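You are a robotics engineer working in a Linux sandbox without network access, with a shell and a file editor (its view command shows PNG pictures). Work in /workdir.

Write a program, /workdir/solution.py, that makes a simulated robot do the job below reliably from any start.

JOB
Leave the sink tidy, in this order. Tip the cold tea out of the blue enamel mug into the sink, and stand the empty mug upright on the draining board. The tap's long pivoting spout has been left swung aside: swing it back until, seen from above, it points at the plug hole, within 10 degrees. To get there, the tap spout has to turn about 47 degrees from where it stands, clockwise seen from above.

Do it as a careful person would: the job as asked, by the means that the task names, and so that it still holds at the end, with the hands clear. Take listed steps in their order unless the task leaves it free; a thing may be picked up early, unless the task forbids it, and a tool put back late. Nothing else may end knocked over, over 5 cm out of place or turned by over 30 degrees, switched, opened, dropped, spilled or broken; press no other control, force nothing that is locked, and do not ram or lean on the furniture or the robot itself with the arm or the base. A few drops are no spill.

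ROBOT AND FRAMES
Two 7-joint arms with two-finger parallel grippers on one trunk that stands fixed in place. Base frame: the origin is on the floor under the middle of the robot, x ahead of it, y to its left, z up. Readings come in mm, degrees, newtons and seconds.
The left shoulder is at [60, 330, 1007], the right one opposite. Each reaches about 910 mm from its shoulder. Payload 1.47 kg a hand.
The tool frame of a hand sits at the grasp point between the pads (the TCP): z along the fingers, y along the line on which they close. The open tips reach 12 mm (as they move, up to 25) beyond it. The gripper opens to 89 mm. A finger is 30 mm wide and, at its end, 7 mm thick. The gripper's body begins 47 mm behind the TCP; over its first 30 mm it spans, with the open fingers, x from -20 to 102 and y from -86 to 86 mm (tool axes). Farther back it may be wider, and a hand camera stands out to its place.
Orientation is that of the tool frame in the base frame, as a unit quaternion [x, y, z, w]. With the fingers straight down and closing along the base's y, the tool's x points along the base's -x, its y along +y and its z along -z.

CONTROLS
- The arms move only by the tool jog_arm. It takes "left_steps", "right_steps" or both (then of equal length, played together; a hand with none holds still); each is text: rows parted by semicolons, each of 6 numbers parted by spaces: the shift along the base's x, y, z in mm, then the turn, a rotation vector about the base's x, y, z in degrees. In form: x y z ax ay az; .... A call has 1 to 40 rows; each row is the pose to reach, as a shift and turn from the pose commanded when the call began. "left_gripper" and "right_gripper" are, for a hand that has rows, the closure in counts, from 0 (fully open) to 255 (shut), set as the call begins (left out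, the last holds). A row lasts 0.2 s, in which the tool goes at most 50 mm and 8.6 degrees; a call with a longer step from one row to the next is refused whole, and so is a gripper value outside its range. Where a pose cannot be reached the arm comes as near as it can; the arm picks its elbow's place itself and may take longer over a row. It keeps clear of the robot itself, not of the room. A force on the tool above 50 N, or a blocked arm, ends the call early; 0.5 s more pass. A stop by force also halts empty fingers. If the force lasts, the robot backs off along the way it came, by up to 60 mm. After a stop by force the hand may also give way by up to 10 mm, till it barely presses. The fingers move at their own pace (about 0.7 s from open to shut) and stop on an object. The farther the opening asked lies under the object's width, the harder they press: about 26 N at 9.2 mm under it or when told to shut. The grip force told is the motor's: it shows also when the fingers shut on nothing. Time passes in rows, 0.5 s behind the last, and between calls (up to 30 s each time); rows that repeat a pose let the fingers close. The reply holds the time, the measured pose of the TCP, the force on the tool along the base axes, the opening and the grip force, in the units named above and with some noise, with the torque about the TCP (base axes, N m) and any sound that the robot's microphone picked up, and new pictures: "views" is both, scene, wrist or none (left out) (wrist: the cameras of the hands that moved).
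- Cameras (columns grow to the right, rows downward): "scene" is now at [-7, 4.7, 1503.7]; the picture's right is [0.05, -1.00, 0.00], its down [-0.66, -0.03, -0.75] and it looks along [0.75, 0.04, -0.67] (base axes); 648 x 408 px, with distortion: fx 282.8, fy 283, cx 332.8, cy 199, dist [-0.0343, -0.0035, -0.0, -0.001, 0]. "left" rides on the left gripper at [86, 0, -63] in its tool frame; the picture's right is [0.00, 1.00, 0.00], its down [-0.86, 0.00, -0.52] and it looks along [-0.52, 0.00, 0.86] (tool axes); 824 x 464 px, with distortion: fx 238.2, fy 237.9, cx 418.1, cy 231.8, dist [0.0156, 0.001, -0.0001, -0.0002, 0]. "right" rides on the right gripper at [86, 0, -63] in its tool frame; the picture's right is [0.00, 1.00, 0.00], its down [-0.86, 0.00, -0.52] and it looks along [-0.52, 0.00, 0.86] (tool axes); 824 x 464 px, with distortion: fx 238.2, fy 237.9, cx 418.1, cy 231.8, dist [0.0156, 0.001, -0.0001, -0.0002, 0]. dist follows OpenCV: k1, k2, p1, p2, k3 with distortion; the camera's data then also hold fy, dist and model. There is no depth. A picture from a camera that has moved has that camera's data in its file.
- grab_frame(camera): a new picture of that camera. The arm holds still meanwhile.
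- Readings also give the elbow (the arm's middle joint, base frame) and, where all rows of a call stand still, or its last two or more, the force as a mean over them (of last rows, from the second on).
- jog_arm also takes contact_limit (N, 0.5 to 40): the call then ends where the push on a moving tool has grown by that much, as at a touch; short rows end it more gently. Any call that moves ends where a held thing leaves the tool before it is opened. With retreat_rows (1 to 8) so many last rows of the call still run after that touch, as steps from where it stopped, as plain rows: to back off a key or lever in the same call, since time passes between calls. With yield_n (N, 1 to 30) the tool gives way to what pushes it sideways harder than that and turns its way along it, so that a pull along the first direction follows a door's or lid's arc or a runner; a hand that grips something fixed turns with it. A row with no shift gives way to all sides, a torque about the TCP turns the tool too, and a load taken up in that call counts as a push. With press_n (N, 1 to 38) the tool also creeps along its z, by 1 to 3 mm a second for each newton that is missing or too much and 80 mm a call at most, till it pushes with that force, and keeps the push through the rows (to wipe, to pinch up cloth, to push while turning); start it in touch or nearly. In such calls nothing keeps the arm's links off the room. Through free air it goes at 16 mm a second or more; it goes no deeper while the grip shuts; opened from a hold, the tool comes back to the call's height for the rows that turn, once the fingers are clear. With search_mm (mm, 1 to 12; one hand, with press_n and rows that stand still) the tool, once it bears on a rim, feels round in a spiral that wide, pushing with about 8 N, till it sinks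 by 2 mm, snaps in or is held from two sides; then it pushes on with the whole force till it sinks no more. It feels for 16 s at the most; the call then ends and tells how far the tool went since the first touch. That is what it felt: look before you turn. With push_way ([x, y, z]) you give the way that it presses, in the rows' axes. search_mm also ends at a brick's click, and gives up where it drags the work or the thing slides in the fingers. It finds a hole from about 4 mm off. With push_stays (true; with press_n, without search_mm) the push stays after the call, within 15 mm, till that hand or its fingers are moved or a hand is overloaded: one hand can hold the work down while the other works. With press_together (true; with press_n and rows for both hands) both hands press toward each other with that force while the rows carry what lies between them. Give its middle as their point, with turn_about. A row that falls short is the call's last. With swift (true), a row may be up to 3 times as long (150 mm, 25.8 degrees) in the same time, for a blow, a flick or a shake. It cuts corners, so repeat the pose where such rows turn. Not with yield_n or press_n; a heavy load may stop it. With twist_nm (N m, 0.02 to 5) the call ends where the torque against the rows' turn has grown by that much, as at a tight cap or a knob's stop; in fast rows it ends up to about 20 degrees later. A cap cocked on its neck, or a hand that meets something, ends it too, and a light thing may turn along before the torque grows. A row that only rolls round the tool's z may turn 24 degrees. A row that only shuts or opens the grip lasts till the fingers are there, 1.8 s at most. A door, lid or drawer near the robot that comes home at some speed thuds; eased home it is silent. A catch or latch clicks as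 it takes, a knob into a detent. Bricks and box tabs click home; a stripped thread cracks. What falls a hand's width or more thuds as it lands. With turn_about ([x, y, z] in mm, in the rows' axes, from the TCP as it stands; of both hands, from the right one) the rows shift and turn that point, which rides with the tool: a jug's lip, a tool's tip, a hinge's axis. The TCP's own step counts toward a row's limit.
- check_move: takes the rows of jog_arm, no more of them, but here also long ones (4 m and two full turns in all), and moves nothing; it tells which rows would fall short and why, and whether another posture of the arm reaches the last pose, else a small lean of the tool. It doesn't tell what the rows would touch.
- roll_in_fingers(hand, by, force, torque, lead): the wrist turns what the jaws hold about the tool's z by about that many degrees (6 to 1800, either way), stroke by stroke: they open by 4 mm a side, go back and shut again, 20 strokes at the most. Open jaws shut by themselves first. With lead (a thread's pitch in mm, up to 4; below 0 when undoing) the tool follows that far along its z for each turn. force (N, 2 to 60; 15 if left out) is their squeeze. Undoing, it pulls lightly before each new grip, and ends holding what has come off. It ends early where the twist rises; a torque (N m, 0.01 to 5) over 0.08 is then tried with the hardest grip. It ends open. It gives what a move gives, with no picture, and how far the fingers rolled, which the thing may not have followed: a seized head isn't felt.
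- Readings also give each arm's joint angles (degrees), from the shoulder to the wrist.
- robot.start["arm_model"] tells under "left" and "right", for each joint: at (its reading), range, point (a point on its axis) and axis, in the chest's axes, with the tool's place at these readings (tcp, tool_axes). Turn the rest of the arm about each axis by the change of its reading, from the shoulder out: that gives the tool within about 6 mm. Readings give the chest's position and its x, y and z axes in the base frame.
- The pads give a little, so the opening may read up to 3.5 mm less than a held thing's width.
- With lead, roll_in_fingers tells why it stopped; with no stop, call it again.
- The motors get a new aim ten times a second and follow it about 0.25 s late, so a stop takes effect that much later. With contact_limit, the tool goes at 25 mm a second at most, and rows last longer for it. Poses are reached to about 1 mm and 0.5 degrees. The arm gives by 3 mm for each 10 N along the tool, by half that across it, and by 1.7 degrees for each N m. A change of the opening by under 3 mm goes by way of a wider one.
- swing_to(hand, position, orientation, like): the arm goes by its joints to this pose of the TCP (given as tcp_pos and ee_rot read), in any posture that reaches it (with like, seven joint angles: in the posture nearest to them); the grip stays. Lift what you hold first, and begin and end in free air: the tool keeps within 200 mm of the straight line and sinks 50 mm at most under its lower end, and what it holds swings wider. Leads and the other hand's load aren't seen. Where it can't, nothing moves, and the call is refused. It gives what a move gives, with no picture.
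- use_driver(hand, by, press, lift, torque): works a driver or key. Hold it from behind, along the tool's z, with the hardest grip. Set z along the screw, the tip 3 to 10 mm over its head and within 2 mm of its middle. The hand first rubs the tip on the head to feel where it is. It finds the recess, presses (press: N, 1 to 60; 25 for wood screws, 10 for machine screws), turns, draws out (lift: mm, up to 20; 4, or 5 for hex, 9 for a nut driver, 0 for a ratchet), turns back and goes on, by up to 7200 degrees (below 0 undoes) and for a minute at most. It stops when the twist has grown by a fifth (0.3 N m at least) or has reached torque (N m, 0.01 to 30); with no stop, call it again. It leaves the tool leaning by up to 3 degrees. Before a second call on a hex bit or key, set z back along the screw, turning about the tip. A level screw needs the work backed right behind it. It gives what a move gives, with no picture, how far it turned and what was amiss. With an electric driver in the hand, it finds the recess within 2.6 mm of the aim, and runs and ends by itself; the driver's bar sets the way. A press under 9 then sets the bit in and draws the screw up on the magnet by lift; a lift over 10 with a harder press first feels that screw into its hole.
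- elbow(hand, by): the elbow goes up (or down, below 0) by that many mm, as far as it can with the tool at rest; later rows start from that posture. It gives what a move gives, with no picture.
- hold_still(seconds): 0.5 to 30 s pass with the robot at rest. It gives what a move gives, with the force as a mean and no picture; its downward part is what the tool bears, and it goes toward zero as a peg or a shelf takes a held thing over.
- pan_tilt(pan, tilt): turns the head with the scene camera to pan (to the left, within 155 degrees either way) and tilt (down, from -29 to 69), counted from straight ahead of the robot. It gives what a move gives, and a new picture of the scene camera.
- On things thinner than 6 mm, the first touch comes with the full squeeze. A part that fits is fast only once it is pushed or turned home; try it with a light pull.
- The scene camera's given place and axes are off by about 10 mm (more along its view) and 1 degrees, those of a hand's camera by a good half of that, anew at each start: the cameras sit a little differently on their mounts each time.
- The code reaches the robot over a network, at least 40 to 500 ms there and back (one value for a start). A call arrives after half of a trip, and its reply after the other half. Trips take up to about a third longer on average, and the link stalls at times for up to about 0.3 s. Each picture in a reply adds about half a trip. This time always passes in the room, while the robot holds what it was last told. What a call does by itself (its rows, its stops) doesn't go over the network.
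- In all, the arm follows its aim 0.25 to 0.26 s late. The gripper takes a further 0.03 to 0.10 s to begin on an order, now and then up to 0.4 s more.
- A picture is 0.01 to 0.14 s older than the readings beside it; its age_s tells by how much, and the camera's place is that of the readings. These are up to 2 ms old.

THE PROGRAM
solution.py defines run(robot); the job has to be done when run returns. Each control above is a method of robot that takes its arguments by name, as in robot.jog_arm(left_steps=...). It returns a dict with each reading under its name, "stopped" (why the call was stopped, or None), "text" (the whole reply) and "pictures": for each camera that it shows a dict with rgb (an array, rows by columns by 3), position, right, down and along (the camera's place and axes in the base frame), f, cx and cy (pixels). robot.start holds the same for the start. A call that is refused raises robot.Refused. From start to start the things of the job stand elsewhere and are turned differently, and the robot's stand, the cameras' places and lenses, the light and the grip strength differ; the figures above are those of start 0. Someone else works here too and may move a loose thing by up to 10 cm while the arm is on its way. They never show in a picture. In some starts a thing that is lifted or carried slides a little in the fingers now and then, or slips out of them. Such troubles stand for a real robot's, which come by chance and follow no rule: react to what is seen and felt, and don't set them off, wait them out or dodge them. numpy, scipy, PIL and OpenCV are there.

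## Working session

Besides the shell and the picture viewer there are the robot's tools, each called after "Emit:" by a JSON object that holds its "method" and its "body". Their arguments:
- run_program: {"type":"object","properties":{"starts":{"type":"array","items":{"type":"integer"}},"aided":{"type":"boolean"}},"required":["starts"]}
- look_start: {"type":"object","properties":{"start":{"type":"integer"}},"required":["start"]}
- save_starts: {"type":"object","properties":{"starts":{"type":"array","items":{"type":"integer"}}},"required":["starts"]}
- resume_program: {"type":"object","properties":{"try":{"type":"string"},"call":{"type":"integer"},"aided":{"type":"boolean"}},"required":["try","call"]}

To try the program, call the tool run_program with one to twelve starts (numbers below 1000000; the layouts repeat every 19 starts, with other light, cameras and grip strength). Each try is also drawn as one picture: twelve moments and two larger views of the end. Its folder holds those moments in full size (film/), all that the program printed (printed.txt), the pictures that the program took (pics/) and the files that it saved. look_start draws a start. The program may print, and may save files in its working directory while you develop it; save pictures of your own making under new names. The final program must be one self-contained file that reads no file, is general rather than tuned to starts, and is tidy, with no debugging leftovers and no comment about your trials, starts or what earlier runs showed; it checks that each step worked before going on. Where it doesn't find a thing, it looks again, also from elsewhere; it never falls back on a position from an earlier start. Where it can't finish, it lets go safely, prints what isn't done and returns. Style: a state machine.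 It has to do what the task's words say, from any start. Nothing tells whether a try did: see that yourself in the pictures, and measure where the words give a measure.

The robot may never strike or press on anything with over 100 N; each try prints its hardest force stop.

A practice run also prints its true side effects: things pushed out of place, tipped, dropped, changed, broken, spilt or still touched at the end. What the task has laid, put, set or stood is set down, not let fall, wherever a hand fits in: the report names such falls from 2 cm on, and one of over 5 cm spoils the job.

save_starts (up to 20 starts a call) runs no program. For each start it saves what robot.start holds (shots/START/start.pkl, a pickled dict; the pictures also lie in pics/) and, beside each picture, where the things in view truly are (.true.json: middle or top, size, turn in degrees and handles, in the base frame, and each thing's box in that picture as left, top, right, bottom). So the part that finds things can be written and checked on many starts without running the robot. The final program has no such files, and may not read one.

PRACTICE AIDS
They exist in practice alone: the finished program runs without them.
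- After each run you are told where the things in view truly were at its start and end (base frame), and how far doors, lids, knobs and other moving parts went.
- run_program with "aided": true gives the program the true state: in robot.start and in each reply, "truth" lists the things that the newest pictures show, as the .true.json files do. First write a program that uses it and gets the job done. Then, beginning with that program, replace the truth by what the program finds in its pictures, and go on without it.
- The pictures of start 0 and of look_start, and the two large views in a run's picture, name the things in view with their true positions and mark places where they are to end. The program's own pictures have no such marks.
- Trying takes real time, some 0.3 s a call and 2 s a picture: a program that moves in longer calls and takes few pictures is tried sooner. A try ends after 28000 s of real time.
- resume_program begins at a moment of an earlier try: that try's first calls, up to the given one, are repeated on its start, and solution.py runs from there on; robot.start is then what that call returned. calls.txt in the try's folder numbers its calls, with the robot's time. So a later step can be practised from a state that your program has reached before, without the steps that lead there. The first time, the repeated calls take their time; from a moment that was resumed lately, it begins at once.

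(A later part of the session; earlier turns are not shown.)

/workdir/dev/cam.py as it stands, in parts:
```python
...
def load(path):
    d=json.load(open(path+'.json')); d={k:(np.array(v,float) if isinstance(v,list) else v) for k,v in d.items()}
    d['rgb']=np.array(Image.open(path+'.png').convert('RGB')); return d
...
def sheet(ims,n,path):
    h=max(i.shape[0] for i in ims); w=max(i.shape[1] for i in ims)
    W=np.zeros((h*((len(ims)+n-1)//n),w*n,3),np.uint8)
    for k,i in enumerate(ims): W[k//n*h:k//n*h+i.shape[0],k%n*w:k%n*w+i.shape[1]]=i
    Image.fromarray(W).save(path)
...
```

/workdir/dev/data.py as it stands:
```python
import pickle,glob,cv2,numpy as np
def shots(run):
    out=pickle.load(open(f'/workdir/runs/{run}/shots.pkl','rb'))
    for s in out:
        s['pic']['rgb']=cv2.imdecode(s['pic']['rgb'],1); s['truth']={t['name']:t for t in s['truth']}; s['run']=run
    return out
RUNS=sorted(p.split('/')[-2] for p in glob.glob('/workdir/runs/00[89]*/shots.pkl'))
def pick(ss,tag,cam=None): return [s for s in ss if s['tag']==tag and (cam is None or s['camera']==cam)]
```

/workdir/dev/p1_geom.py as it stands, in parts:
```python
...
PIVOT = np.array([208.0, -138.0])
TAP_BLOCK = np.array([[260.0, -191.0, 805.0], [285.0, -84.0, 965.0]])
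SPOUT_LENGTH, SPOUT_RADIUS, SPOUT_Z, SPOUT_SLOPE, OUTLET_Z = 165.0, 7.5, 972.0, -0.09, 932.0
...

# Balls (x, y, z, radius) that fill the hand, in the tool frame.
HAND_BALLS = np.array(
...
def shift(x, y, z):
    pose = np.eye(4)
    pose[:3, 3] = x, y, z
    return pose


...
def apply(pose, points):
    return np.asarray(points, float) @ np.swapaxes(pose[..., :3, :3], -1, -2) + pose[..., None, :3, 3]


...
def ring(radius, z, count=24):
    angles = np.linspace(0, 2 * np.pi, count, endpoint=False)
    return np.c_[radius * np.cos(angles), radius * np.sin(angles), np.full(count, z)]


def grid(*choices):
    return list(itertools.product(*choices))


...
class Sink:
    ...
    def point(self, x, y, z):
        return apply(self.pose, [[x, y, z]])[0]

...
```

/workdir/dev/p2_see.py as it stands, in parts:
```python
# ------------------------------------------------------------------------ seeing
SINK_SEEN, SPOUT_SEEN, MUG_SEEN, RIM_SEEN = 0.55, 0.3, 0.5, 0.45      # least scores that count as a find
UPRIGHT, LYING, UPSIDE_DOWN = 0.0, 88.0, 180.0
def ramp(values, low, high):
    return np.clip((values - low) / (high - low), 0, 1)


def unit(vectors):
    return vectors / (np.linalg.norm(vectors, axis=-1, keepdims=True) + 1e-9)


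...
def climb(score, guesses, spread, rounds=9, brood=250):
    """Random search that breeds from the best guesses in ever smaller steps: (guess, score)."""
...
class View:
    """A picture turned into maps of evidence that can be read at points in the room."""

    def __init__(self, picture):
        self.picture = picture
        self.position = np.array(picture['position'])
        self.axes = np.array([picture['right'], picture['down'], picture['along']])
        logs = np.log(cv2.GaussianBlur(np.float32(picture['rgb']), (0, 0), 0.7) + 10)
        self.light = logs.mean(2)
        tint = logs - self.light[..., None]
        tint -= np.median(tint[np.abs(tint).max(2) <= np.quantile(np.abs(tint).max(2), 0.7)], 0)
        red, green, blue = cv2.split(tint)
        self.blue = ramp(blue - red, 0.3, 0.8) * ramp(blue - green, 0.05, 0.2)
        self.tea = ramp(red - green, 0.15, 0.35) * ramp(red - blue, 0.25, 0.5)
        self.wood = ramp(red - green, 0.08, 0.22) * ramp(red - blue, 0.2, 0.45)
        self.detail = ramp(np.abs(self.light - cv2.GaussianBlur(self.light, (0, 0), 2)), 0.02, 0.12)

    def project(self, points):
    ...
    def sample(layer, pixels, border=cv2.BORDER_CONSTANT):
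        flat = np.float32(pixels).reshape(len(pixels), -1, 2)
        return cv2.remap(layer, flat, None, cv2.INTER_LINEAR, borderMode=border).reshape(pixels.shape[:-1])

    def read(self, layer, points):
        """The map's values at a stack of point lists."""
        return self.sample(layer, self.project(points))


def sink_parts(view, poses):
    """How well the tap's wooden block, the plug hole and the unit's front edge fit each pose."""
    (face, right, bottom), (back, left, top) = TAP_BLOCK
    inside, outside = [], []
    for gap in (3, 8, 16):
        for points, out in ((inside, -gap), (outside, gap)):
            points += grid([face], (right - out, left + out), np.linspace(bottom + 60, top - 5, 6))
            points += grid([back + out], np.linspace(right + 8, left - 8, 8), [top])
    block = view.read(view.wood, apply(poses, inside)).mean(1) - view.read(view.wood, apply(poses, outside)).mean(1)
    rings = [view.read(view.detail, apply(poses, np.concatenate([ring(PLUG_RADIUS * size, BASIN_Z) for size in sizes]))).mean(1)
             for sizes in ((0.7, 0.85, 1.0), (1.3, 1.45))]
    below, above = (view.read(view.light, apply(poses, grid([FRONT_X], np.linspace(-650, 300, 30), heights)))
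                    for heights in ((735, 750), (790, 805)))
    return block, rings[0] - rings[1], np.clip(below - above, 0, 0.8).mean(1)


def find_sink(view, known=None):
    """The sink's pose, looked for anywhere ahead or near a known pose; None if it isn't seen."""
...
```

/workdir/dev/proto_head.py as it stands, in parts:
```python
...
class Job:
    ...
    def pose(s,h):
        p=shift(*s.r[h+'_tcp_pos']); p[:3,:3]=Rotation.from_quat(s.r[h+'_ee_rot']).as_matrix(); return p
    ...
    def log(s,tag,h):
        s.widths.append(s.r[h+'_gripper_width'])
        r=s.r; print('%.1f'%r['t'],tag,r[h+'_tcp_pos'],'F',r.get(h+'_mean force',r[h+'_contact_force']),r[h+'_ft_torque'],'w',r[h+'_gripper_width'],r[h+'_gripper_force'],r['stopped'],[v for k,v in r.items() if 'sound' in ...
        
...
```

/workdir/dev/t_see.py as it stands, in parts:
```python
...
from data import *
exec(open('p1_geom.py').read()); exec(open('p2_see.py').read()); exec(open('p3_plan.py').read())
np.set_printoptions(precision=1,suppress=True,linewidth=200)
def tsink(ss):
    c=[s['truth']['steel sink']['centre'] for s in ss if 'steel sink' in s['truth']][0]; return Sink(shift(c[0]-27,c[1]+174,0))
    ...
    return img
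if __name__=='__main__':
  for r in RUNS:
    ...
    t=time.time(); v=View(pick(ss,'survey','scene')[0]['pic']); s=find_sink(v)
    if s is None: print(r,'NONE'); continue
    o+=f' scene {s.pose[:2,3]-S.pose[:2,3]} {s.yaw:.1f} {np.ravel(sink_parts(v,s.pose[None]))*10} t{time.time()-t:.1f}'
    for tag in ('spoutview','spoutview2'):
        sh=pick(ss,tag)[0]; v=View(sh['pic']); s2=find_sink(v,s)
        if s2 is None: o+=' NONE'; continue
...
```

View /tmp/s.png

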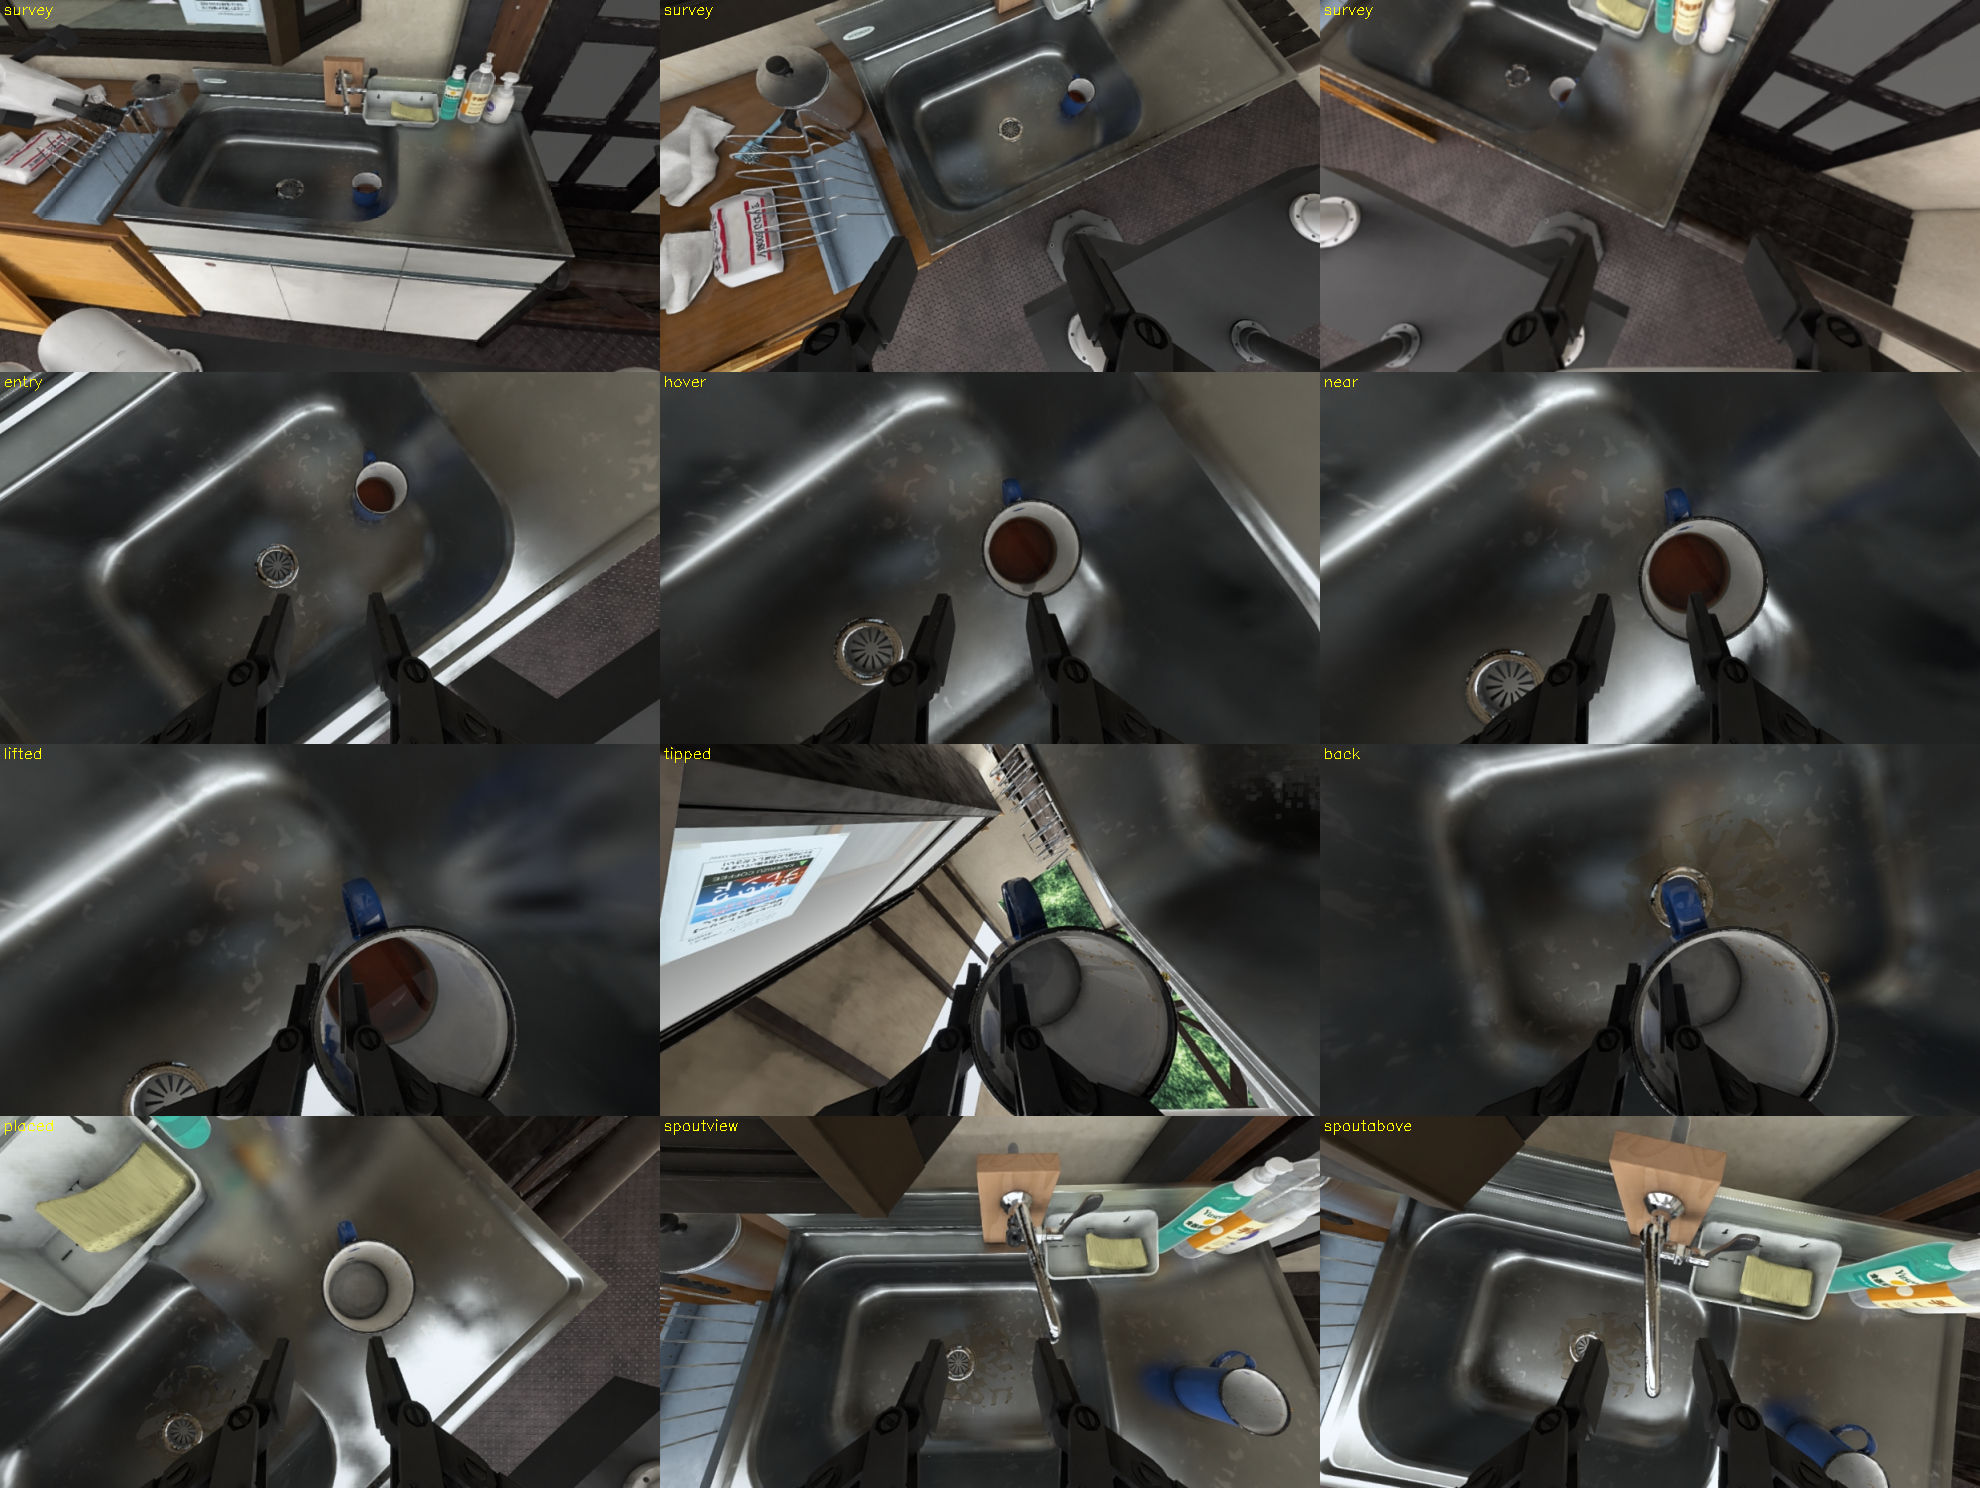

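```bash
cd /workdir/dev; export OMP_NUM_THREADS=1; python - <<'E'
s=open('p2_see.py').read()
s=s.replace("""    def __init__(self, picture):
        self.picture = picture
        self.position = np.array(picture['position'])
        self.axes = np.array([picture['right'], picture['down'], picture['along']])
""","""    def __init__(self, picture, mount_error=(0, 0, 0)):
        self.picture = picture
        self.axes = np.array([picture['right'], picture['down'], picture['along']])
        self.position = np.array(picture['position']) + mount_error @ self.axes
""")
s=s.replace("""def sink_parts(view, poses):""",'''def find_mount_error(shots):
    """How far a hand's camera sits from its given place, in its own axes, by the edges of the open fingers."""
    ends = np.r_[FINGER_EDGES, FINGER_EDGES * (1, -1, 1)]
    points = ends[:, :1] + np.linspace(0, 1, 10)[:, None] * (ends[:, 1:] - ends[:, :1])
    weights = np.tile([1.5, 0.5, 1, 1.5], 2) / 9

    def fit(view, tool, errors):
        pixels = view.project(apply(tool, points) - (errors @ view.axes)[:, None, None])
        across = 1.5 * unit((pixels[:, :, -1:] - pixels[:, :, :1])[..., ::-1] * (1, -1))
        one, other = (view.sample(view.light, pixels + side * across, cv2.BORDER_REPLICATE) for side in (-1, 1))
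        return np.sqrt(ramp(np.abs(one - other), 0.02, 0.5)).mean(2) @ weights

    def score(errors):
        return np.mean([fit(view, tool, errors) for view, tool in shots], 0)

    error, value = climb(score, grid(*[np.arange(-18, 19, 1.5)] * 3), (1, 1, 1))
    return error if value > FINGERS_SEEN else np.zeros(3)


def sink_parts(view, poses):''')
s=s.replace("SINK_SEEN, SPOUT_SEEN,","FINGERS_SEEN, SINK_SEEN, SPOUT_SEEN,").replace("= 0.55, 0.3, 0.5, 0.45","= 0.5, 0.55, 0.3, 0.5, 0.45")
open('p2_see.py','w').write(s)
s=open('p1_geom.py').read()
s=s.replace("""# Balls (x, y, z, radius)""","""# Edges of an open finger that its hand's camera sees, in the tool frame.
FINGER_EDGES = np.array([[[15.2, 52.9, -26], [15.2, 52, 8.1]], [[15.2, 51, 11.1], [15.2, 46.8, 11.1]],
                         [[11.2, 44.8, 11.6], [-12.1, 44.8, 11.6]], [[-15.1, 44.8, 7.6], [-15.1, 44.8, -24]]])

# Balls (x, y, z, radius)""")
open('p1_geom.py','w').write(s)
E
cat > t_cal.py <<'E'
from t_see import *
def tool(r,h):
    p=shift(*r[h+'_tcp_pos']); p[:3,:3]=Rotation.from_quat(r[h+'_ee_rot']).as_matrix(); return p
cal={}
for r in RUNS:
    ss=shots(r); n=int(r.split('start')[1]); t=time.time()
    for h in('left','right'):
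        s=pick(ss,'survey',h)[0]; sh=[(View(s['pic']),s['tool'])]
        if n<19:
            st=pickle.load(open(f'../shots/{n}/start.pkl','rb')); sh.append((View(st['pictures'][h]),tool(st,h)))
        cal[r,h]=find_mount_error(sh)
    cal[r,'scene']=np.zeros(3)
    print(r,cal[r,'left'],cal[r,'right'],round(time.time()-t,1))
pickle.dump(cal,open('cal.pkl','wb'))
E
python t_cal.py
cat >> t_see.py <<'E'
E
python - <<'E'
s=open('/workdir/dev/t_see.py').read()
s=s.replace("if __name__=='__main__':","""import os
CAL=pickle.load(open('cal.pkl','rb')) if os.path.exists('cal.pkl') else {}
def V(s): return View(s['pic'],CAL[s['run'],s['camera']])
if __name__=='__main__':""").replace("v=View(sh['pic']); s2=find_sink(v,s)","v=V(sh); s2=find_sink(v,s)").replace("if s is None: print(r,'NONE'); continue","if s is None: o+=' NONE'; s=S")
open('/workdir/dev/t_see.py','w').write(s)
E
python t_see.py
```

```text
008_start10 [1.9 3.5 0.6] [ 0.4 -0.5  6.7] 2.7
008_start11 [ 5.2 -1.9 -2.1] [-0.4 -7.6 -9.8] 2.5
008_start12 [  1.    2.3 -10.8] [-3.1  5.1 -8.1] 1.2
008_start2 [-3.8 -7.1  0.4] [ 0.4 -5.7  9.1] 1.4
008_start4 [ 0.6 -4.8 -4.2] [ 0.4 -1.9  2.5] 1.3
008_start9 [ 2.5 -0.5 13.2] [ 4.3 -6.5  1.9] 1.5
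009_start13 [ 3.  -3.8 -3.5] [-9.3 -3.  -5. ] 2.0
009_start14 [ 3.1 -0.9  1. ] [ 7.  -0.6  0.7] 2.6
009_start15 [1.1 4.8 4.6] [-2.6  5.6 -4.9] 1.8
009_start16 [ 0.8 -1.5  8.6] [-5.1  5.  11.3] 0.9
009_start17 [-0.6  4.9  0.2] [ -6.8   6.7 -14.1] 0.9
009_start18 [-2.9 -0.5 -0.5] [-0.9 -2.5 -4.7] 1.2
009_start19 [ 4.6 -3.4 -1.8] [-3.9  3.   8.4] 1.2
009_start20 [1.  0.7 1.8] [-2.6  2.5  0.5] 0.9
009_start22 [ 2.5 -1.9 -3.8] [ 5.9 -0.4 -5.2] 1.3
009_start24 [ 2.1  1.6 11.7] [ 0.8 -1.8 -0.3] 1.3
008_start10 scene [-13.7 -11.9] 0.4 [6.3 5.  6.8] t0.8 | [15.9 -6.7] 0.4 [7.8 3.2] sp -4.8 | [15.3 -6.4] 0.5 [7.9 3.2] sp 0.4
008_start11 scene [-18.4 -10.2] 1.6 [7.2 5.8 7.8] t0.8 | [16.3 -8.1] 1.0 [8.1 3.5] sp -4.8 | [14.6 -4.4] 2.2 [7.7 4.5] sp 1.6
008_start12 NONE scene [0. 0.] 0.0 [2.7 2.7 6.4] t0.8 | [ 15.4 -11.3] 1.5 [7.1 2.9] sp -6.2 | [ 17.  -12.6] 1.1 [7.  2.1] sp -1.1
008_start2 NONE scene [0. 0.] 0.0 [2.  3.8 4.7] t0.9 | [14.1 -5.7] 0.1 [7.7 3.2] sp -3.6 | [12.9 -5.7] 0.4 [7.5 3.1] sp 1.0
008_start4 scene [-22.    8.6] 0.1 [6.2 3.9 7.5] t0.8 | [18.2 -7.3] 0.3 [8.  2.9] sp -4.5 | [18.6 -7.9] 0.4 [7.9 2.8] sp 1.1
008_start9 scene [-13.5  13.5] -0.0 [7.3 6.5 8. ] t0.8 | [15.9 -4.1] 1.2 [8.2 3.3] sp -4.0 | [15.4 -1.9] 0.0 [8.2 2.9] sp 2.3
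009_start13 scene [-5.6  0.2] 0.3 [7.7 5.7 7.2] t0.8 | [15.8 -4.4] 1.4 [8.1 3.5] sp -3.5 | [16.4 -5.7] 1.5 [7.9 3.6] sp 1.1
009_start14 NONE scene [0. 0.] 0.0 [1.6 3.9 6.5] t0.8 | [16.2 -6. ] 1.0 [7.5 3.3] sp -4.2 | [16.2 -5.5] 1.0 [7.5 3. ] sp 0.7
009_start15 NONE scene [0. 0.] 0.0 [3.1 3.9 5.8] t0.8 | [15.6 -4.4] 0.3 [8.1 2.7] sp -3.6 | [14.8 -3.6] 0.2 [8.1 3. ] sp 1.5
009_start16 scene [-26.4 -15.8] -0.3 [7.4 4.4 7.4] t0.7 | [ 20.9 -10.1] 0.6 [7.3 2.5] sp -6.1 | [21.3 -7.9] -0.1 [6.8 2.5] sp 1.5
009_start17 scene [-5.8 -0.1] -0.5 [7.1 6.2 7.2] t0.8 | [18.2 -8.2] 0.8 [7.9 3.1] sp -5.3 | [18.3 -5.7] -0.2 [7.9 1.9] sp 1.9
009_start18 NONE scene [0. 0.] 0.0 [2.7 3.9 5.8] t0.8 | [17.1 -8.9] 0.7 [7.6 2.8] sp -4.7 | [15.5 -7.2] -0.3 [7.4 3.1] sp 1.2
009_start19 scene [  7.1 -13.7] 0.1 [6.8 5.6 6.7] t0.7 | [23.1 -8.4] 0.5 [7.9 3.3] sp -4.4 | [22.4 -8.9] 0.6 [7.8 3.5] sp 1.2
009_start20 scene [ 2.9 -2.6] -0.3 [7.3 5.8 7.9] t0.8 | [23.8 -7.2] 1.0 [7.8 3.1] sp -5.6 | [23.9 -7.2] 1.1 [7.8 3.8] sp 1.2
009_start22 scene [7.1 7.3] 0.4 [7.9 5.5 6.7] t0.7 | [16.8 -8.9] 1.2 [8.1 3.8] sp -4.6 | [16.4 -9.1] 1.6 [8.  4.1] sp 0.4
009_start24 scene [10.7 12. ] 0.5 [6.9 5.9 6.2] t0.7 | [17.6 -6.4] 0.7 [7.4 3.8] sp -4.8 | [17.1 -0.9] 0.1 [7.4 4. ] sp 3.2
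```

```bash
cd /workdir/dev; export OMP_NUM_THREADS=1; cat > t_ov.py <<'E'
from t_see import *; from cam import sheet
def box(v,S,img,z=3):
    (a,b,c),(d,e,f)=TAP_BLOCK
    for pts in ([[a,b,c],[a,e,c],[a,e,f],[a,b,f]],[[a,b,f],[a,e,f],[d,e,f],[d,b,f]],ring(43,640),[[-265,-650,800],[-265,300,800]]):
        cv2.polylines(img,[np.int32((v.project(apply(S.pose,pts))*z+(z-1)/2)*8)],True,(0,255,0),1,cv2.LINE_AA,3)
ims=[]
for r in ['008_start12','009_start16','009_start19']:
    ss=shots(r); S=tsink(ss); print(ss[0]['truth'].keys())
    for tag,c,z in (('spoutview',None,2),('spoutabove',None,2),('spoutabove2',None,2),('survey','scene',4)):
        v=V(pick(ss,tag,c)[0]); u=v.project(S.point(260,-138,900)).astype(int)*z
        im=cv2.resize(v.picture['rgb'],None,fx=z,fy=z,interpolation=cv2.INTER_CUBIC); box(v,S,im,z); y0=max(u[1]-220,0); ims.append(im[y0:y0+400,max(u[0]-230,0):u[0]+230])
sheet(ims,4,'/tmp/s.png')
print(ss[0]['truth'])
E
python t_ov.py
```

```text
dict_keys(['enamel mug', 'steel sink', 'draining board', 'tap spout'])
dict_keys(['enamel mug', 'steel sink', 'draining board', 'tap spout'])
dict_keys(['enamel mug', 'steel sink', 'draining board', 'tap spout'])
{'enamel mug': {'name': 'enamel mug', 'centre': [737.0, 24.0, 680.0], 'size': [118.0, 86.0, 80.0], 'yaw': -168.0, 'tilt': 0, 'foot_top_z': [640.0, 720.0], 'handles': [[682.0, 12.0, 691.0]]}, 'steel sink': {'name': 'steel sink', 'centre': [647.0, 25.0, 762.0], 'size': [1050.0, 582.0, 270.0], 'yaw': -90.0, 'tilt': 0, 'foot_top_z': [627.0, 897.0]}, 'draining board': {'name': 'draining board', 'top': [575.0, -305.0, 794.0], 'size': [310.0, 350.0], 'yaw': -90.0}, 'tap spout': {'name': 'tap spout', 'centre': [745.0, 42.0, 961.0], 'handles': [[721.0, 37.0, 966.0]], 'moves': 'turns', 'axis': [0.0, 0.0, 1.0], 'pivot':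 [828.0, 61.0, 908.0], 'now': 40.0, 'shut_open': [0.0, 40.0]}}
```

View /tmp/s.png

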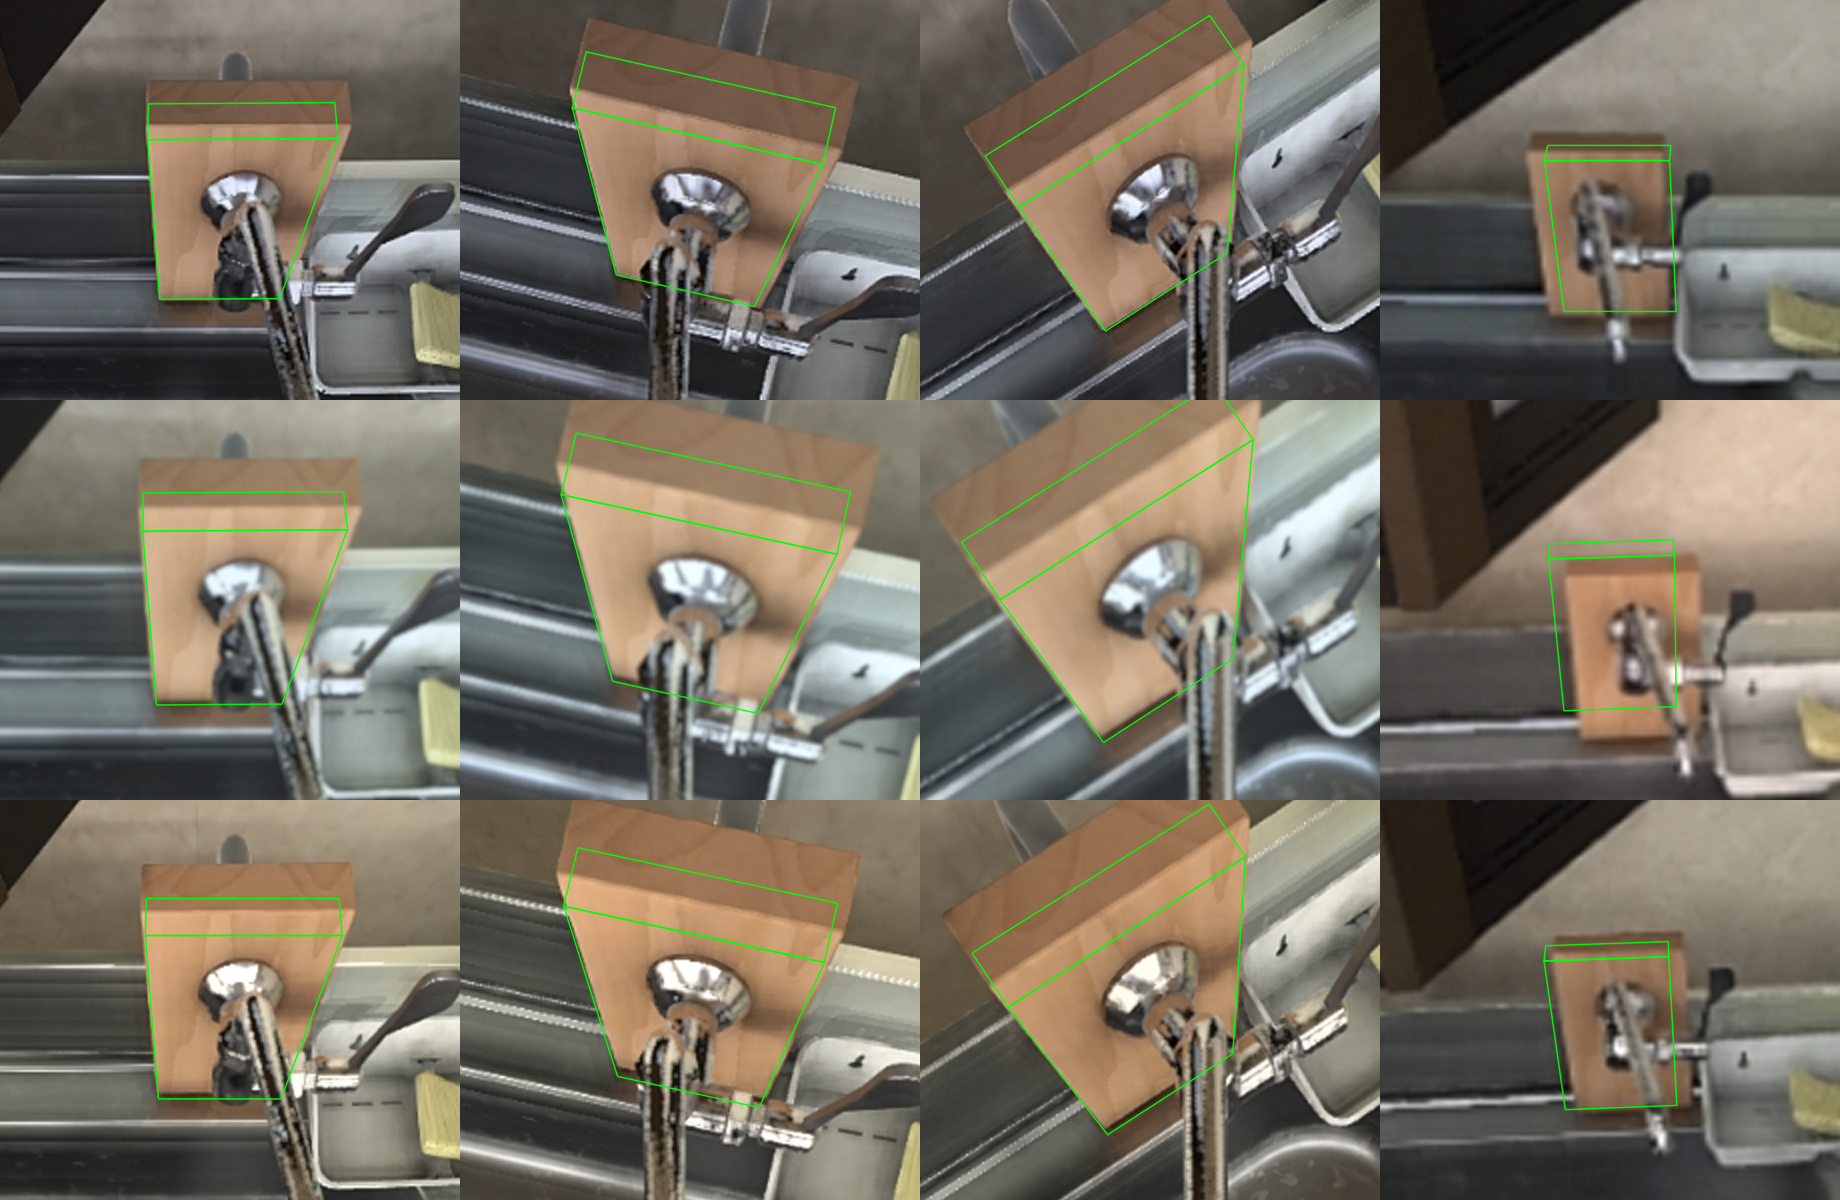

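```bash
cd /workdir/dev; export OMP_NUM_THREADS=1; cat > t_blk.py <<'E'
from t_see import *
sets=[]
for r in RUNS:
    ss=shots(r); S=tsink(ss)
    for tag in ('spoutview','spoutabove','spoutabove2'):
        v=V(pick(ss,tag)[0]); v.logs=np.log(cv2.GaussianBlur(np.float32(v.picture['rgb']),(0,0),1.0)+10); sets.append((v,S))
def segs(p):
    a,b,c,d,e,f=p
    return np.array([[[a,b,f],[a,e,f]],[[d,b,f],[d,e,f]],[[a,b,c],[a,b,f]],[[a,e,c],[a,e,f]],[[a,b,c],[a,e,c]],[[a,b,f],[d,b,f]],[[a,e,f],[d,e,f]]],float)
def fit(v,S,p,off=np.zeros(3)):
    E=segs(p); pts=E[:,:1]+np.linspace(0.05,.95,16)[:,None]*(E[:,1:]-E[:,:1])
    px=v.project(apply(S.pose,pts)+off); n=2.0*unit((px[:,-1:]-px[:,:1])[...,::-1]*(1,-1))
    d=sum(np.abs(v.sample(np.ascontiguousarray(c),px+n,cv2.BORDER_REPLICATE)-v.sample(np.ascontiguousarray(c),px-n,cv2.BORDER_REPLICATE)) for c in v.ch)
    return ramp(d,0.03,1.0).mean()
for v,S in sets: v.ch=[np.ascontiguousarray(v.logs[...,k]) for k in range(3)]
p=np.array([260,-192,807,287,-83,977.])
f=lambda p:-np.mean([fit(v,S,p) for v,S in sets])
p=minimize(f,p,method='Nelder-Mead',options=dict(initial_simplex=np.r_[[p],p+np.eye(6)*4],maxfev=400)).x
print(p,f(p))
E
python t_blk.py
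```

```text
[ 264.7 -195.7  804.1  295.1  -81.2  970.9] -0.5332435
```

```bash
cd /workdir/dev; export OMP_NUM_THREADS=1; sed -i 's/TAP_BLOCK = np.array(\[\[260.0, -191.0, 805.0\], \[285.0, -84.0, 965.0\]\])/TAP_BLOCK = np.array([[265.0, -195.5, 804.0], [295.0, -81.0, 971.0]])/' p1_geom.py; python t_see.py
```

```text
008_start10 scene [-23.3 -13.6] 0.4 [5.8 5.6 8. ] t0.4 | [-1.2 -1. ] 0.5 [8.6 5.5] sp -0.6 | [-1.5  0.4] -0.0 [8.7 5.4] sp -1.3
008_start11 NONE scene [0. 0.] 0.0 [3.8 0.7 4.9] t0.4 | [-1.2 -1.2] -0.1 [8.8 6.1] sp 0.2 | [-0.8 -0.6] -0.3 [8.9 5.9] sp -1.1
008_start12 scene [-4.6 12.1] -0.4 [6.9 5.4 7.4] t0.4 | [-2.6 -3.2] 0.7 [7.4 4.1] sp -0.9 | [ 0.4 -3. ] -0.5 [7.5 4.3] sp -1.3
008_start2 scene [24.1 -4.5] -1.1 [6.6 6.3 6.7] t0.4 | [-3.1 -0.7] 0.2 [7.5 3.8] sp 0.4 | [-4.  -1.9] 0.3 [7.5 4.9] sp -2.1
008_start4 NONE scene [0. 0.] 0.0 [1.8 1.7 2.5] t0.4 | [1.5 0.1] -0.4 [8.5 4.6] sp 0.6 | [ 2.1 -2.7] 0.7 [8.8 4.3] sp -1.1
008_start9 NONE scene [0. 0.] 0.0 [0.8 2.3 5.1] t0.4 | [-1.5  2.7] 0.7 [9.2 6.7] sp 1.1 | [-0.6  2.3] 0.5 [9.3 6.5] sp -0.1
009_start13 scene [-15.1  -0.5] 0.3 [5.6 5.3 8. ] t0.8 | [-0.5  0.7] 1.4 [8.4 5.5] sp -0.1 | [-1.1  0. ] 1.5 [8.3 5.6] sp -1.2
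009_start14 NONE scene [0. 0.] 0.0 [1.6 3.9 6.5] t0.4 | [-1.1  0.1] 0.8 [7.7 5.6] sp 0.4 | [-1.8  0. ] 1.1 [7.7 5.4] sp -1.7
009_start15 scene [17.2  8.3] -0.5 [7.3 5.6 6.9] t0.4 | [-2.3  2.9] -0.1 [8.7 4.7] sp 1.4 | [-1.5  1.8] -0.3 [8.9 5. ] sp -0.4
009_start16 NONE scene [0. 0.] 0.0 [0.4 0.3 1.7] t0.4 | [ 3.3 -2.5] 0.7 [7.6 5. ] sp -0.9 | [ 3.5 -0.8] 0.0 [7.3 5. ] sp -0.2
009_start17 scene [-14.5   0.1] -0.5 [6.7 5.6 8. ] t0.4 | [ 1.  -0.8] 0.2 [8.2 4.7] sp -0.3 | [ 2.2 -0.4] -0.2 [8.4 4.3] sp -0.1
009_start18 scene [21.1 -4.7] -0.6 [6.8 4.  6.8] t0.4 | [-0.1 -2.2] 0.3 [7.7 4.7] sp 0.0 | [-0.  -2.2] -0.2 [7.9 4.3] sp -0.8
009_start19 scene [ -1.1 -11.9] 0.1 [5.7 5.1 7.8] t0.3 | [ 6.8 -3.9] 1.2 [8.8 6.9] sp -1.0 | [ 6.3 -3.9] 1.4 [8.9 7. ] sp -0.9
009_start20 NONE scene [0. 0.] 0.0 [4.3 5.  6.2] t0.3 | [ 6.8 -0.2] 1.5 [8.9 6. ] sp -0.3 | [ 7.6 -0.3] 1.4 [8.8 6.1] sp 0.0
009_start22 scene [-7.4  7.3] 0.5 [7.  5.5 7.6] t0.4 | [-0.6 -2.6] 0.8 [9.1 5.9] sp -0.2 | [ 0.2 -3.2] 1.1 [9.2 5.7] sp -1.6
009_start24 scene [-6.2 10.3] 0.5 [6.7 5.  8. ] t0.4 | [ 0.7 -1.1] 0.9 [7.8 7. ] sp -0.5 | [-0.9 -0.6] 0.6 [7.9 6.5] sp -1.4
```

```bash
cd /workdir/dev; export OMP_NUM_THREADS=1; cat > t_ov2.py <<'E'
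import t_see
from t_see import *; from cam import sheet
t_see.SINK_SEEN=-1
def box(v,S,img,col,z=1):
    (a,b,c),(d,e,f)=TAP_BLOCK
    for pts in ([[a,b,c],[a,e,c],[a,e,f],[a,b,f]],[[a,b,f],[a,e,f],[d,e,f],[d,b,f]],ring(43,640),[[-265,-650,800],[-265,300,800]]):
        cv2.polylines(img,[np.int32((v.project(apply(S.pose,pts))*z+(z-1)/2)*8)],True,col,1,cv2.LINE_AA,3)
ims=[]
for r in ['008_start11','008_start4','008_start9','009_start14','009_start16','009_start20']:
    ss=shots(r); S=tsink(ss); v=V(pick(ss,'survey','scene')[0]); s=find_sink(v)
    print(r,s.pose[:2,3]-S.pose[:2,3],s.yaw,np.ravel(sink_parts(v,s.pose[None]))*10)
    for im in (v.picture['rgb'].copy(),np.uint8(np.dstack([v.wood]*3)*255)):
        box(v,s,im,(0,255,0)); ims.append(im[:300,:600])
sheet(ims,3+1,'/tmp/s.png')
E
python t_ov2.py
```

```text
008_start11 [-18.4 -10. ] 1.6340319791733355 [4.  5.7 7.8]
008_start4 [-22.1   8.7] 0.15386780770694203 [3.8 3.9 7.5]
008_start9 [-13.7  14.1] -0.022647516193941612 [4.4 6.4 7.9]
009_start14 [19.1 -3.7] -0.8296777204041731 [5.1 5.6 6.5]
009_start16 [-26.4 -15.7] -0.30907484541894314 [4.2 4.4 7.4]
009_start20 [ 2.7 -2.5] -0.2755968815262111 [4.1 5.8 8. ]
```

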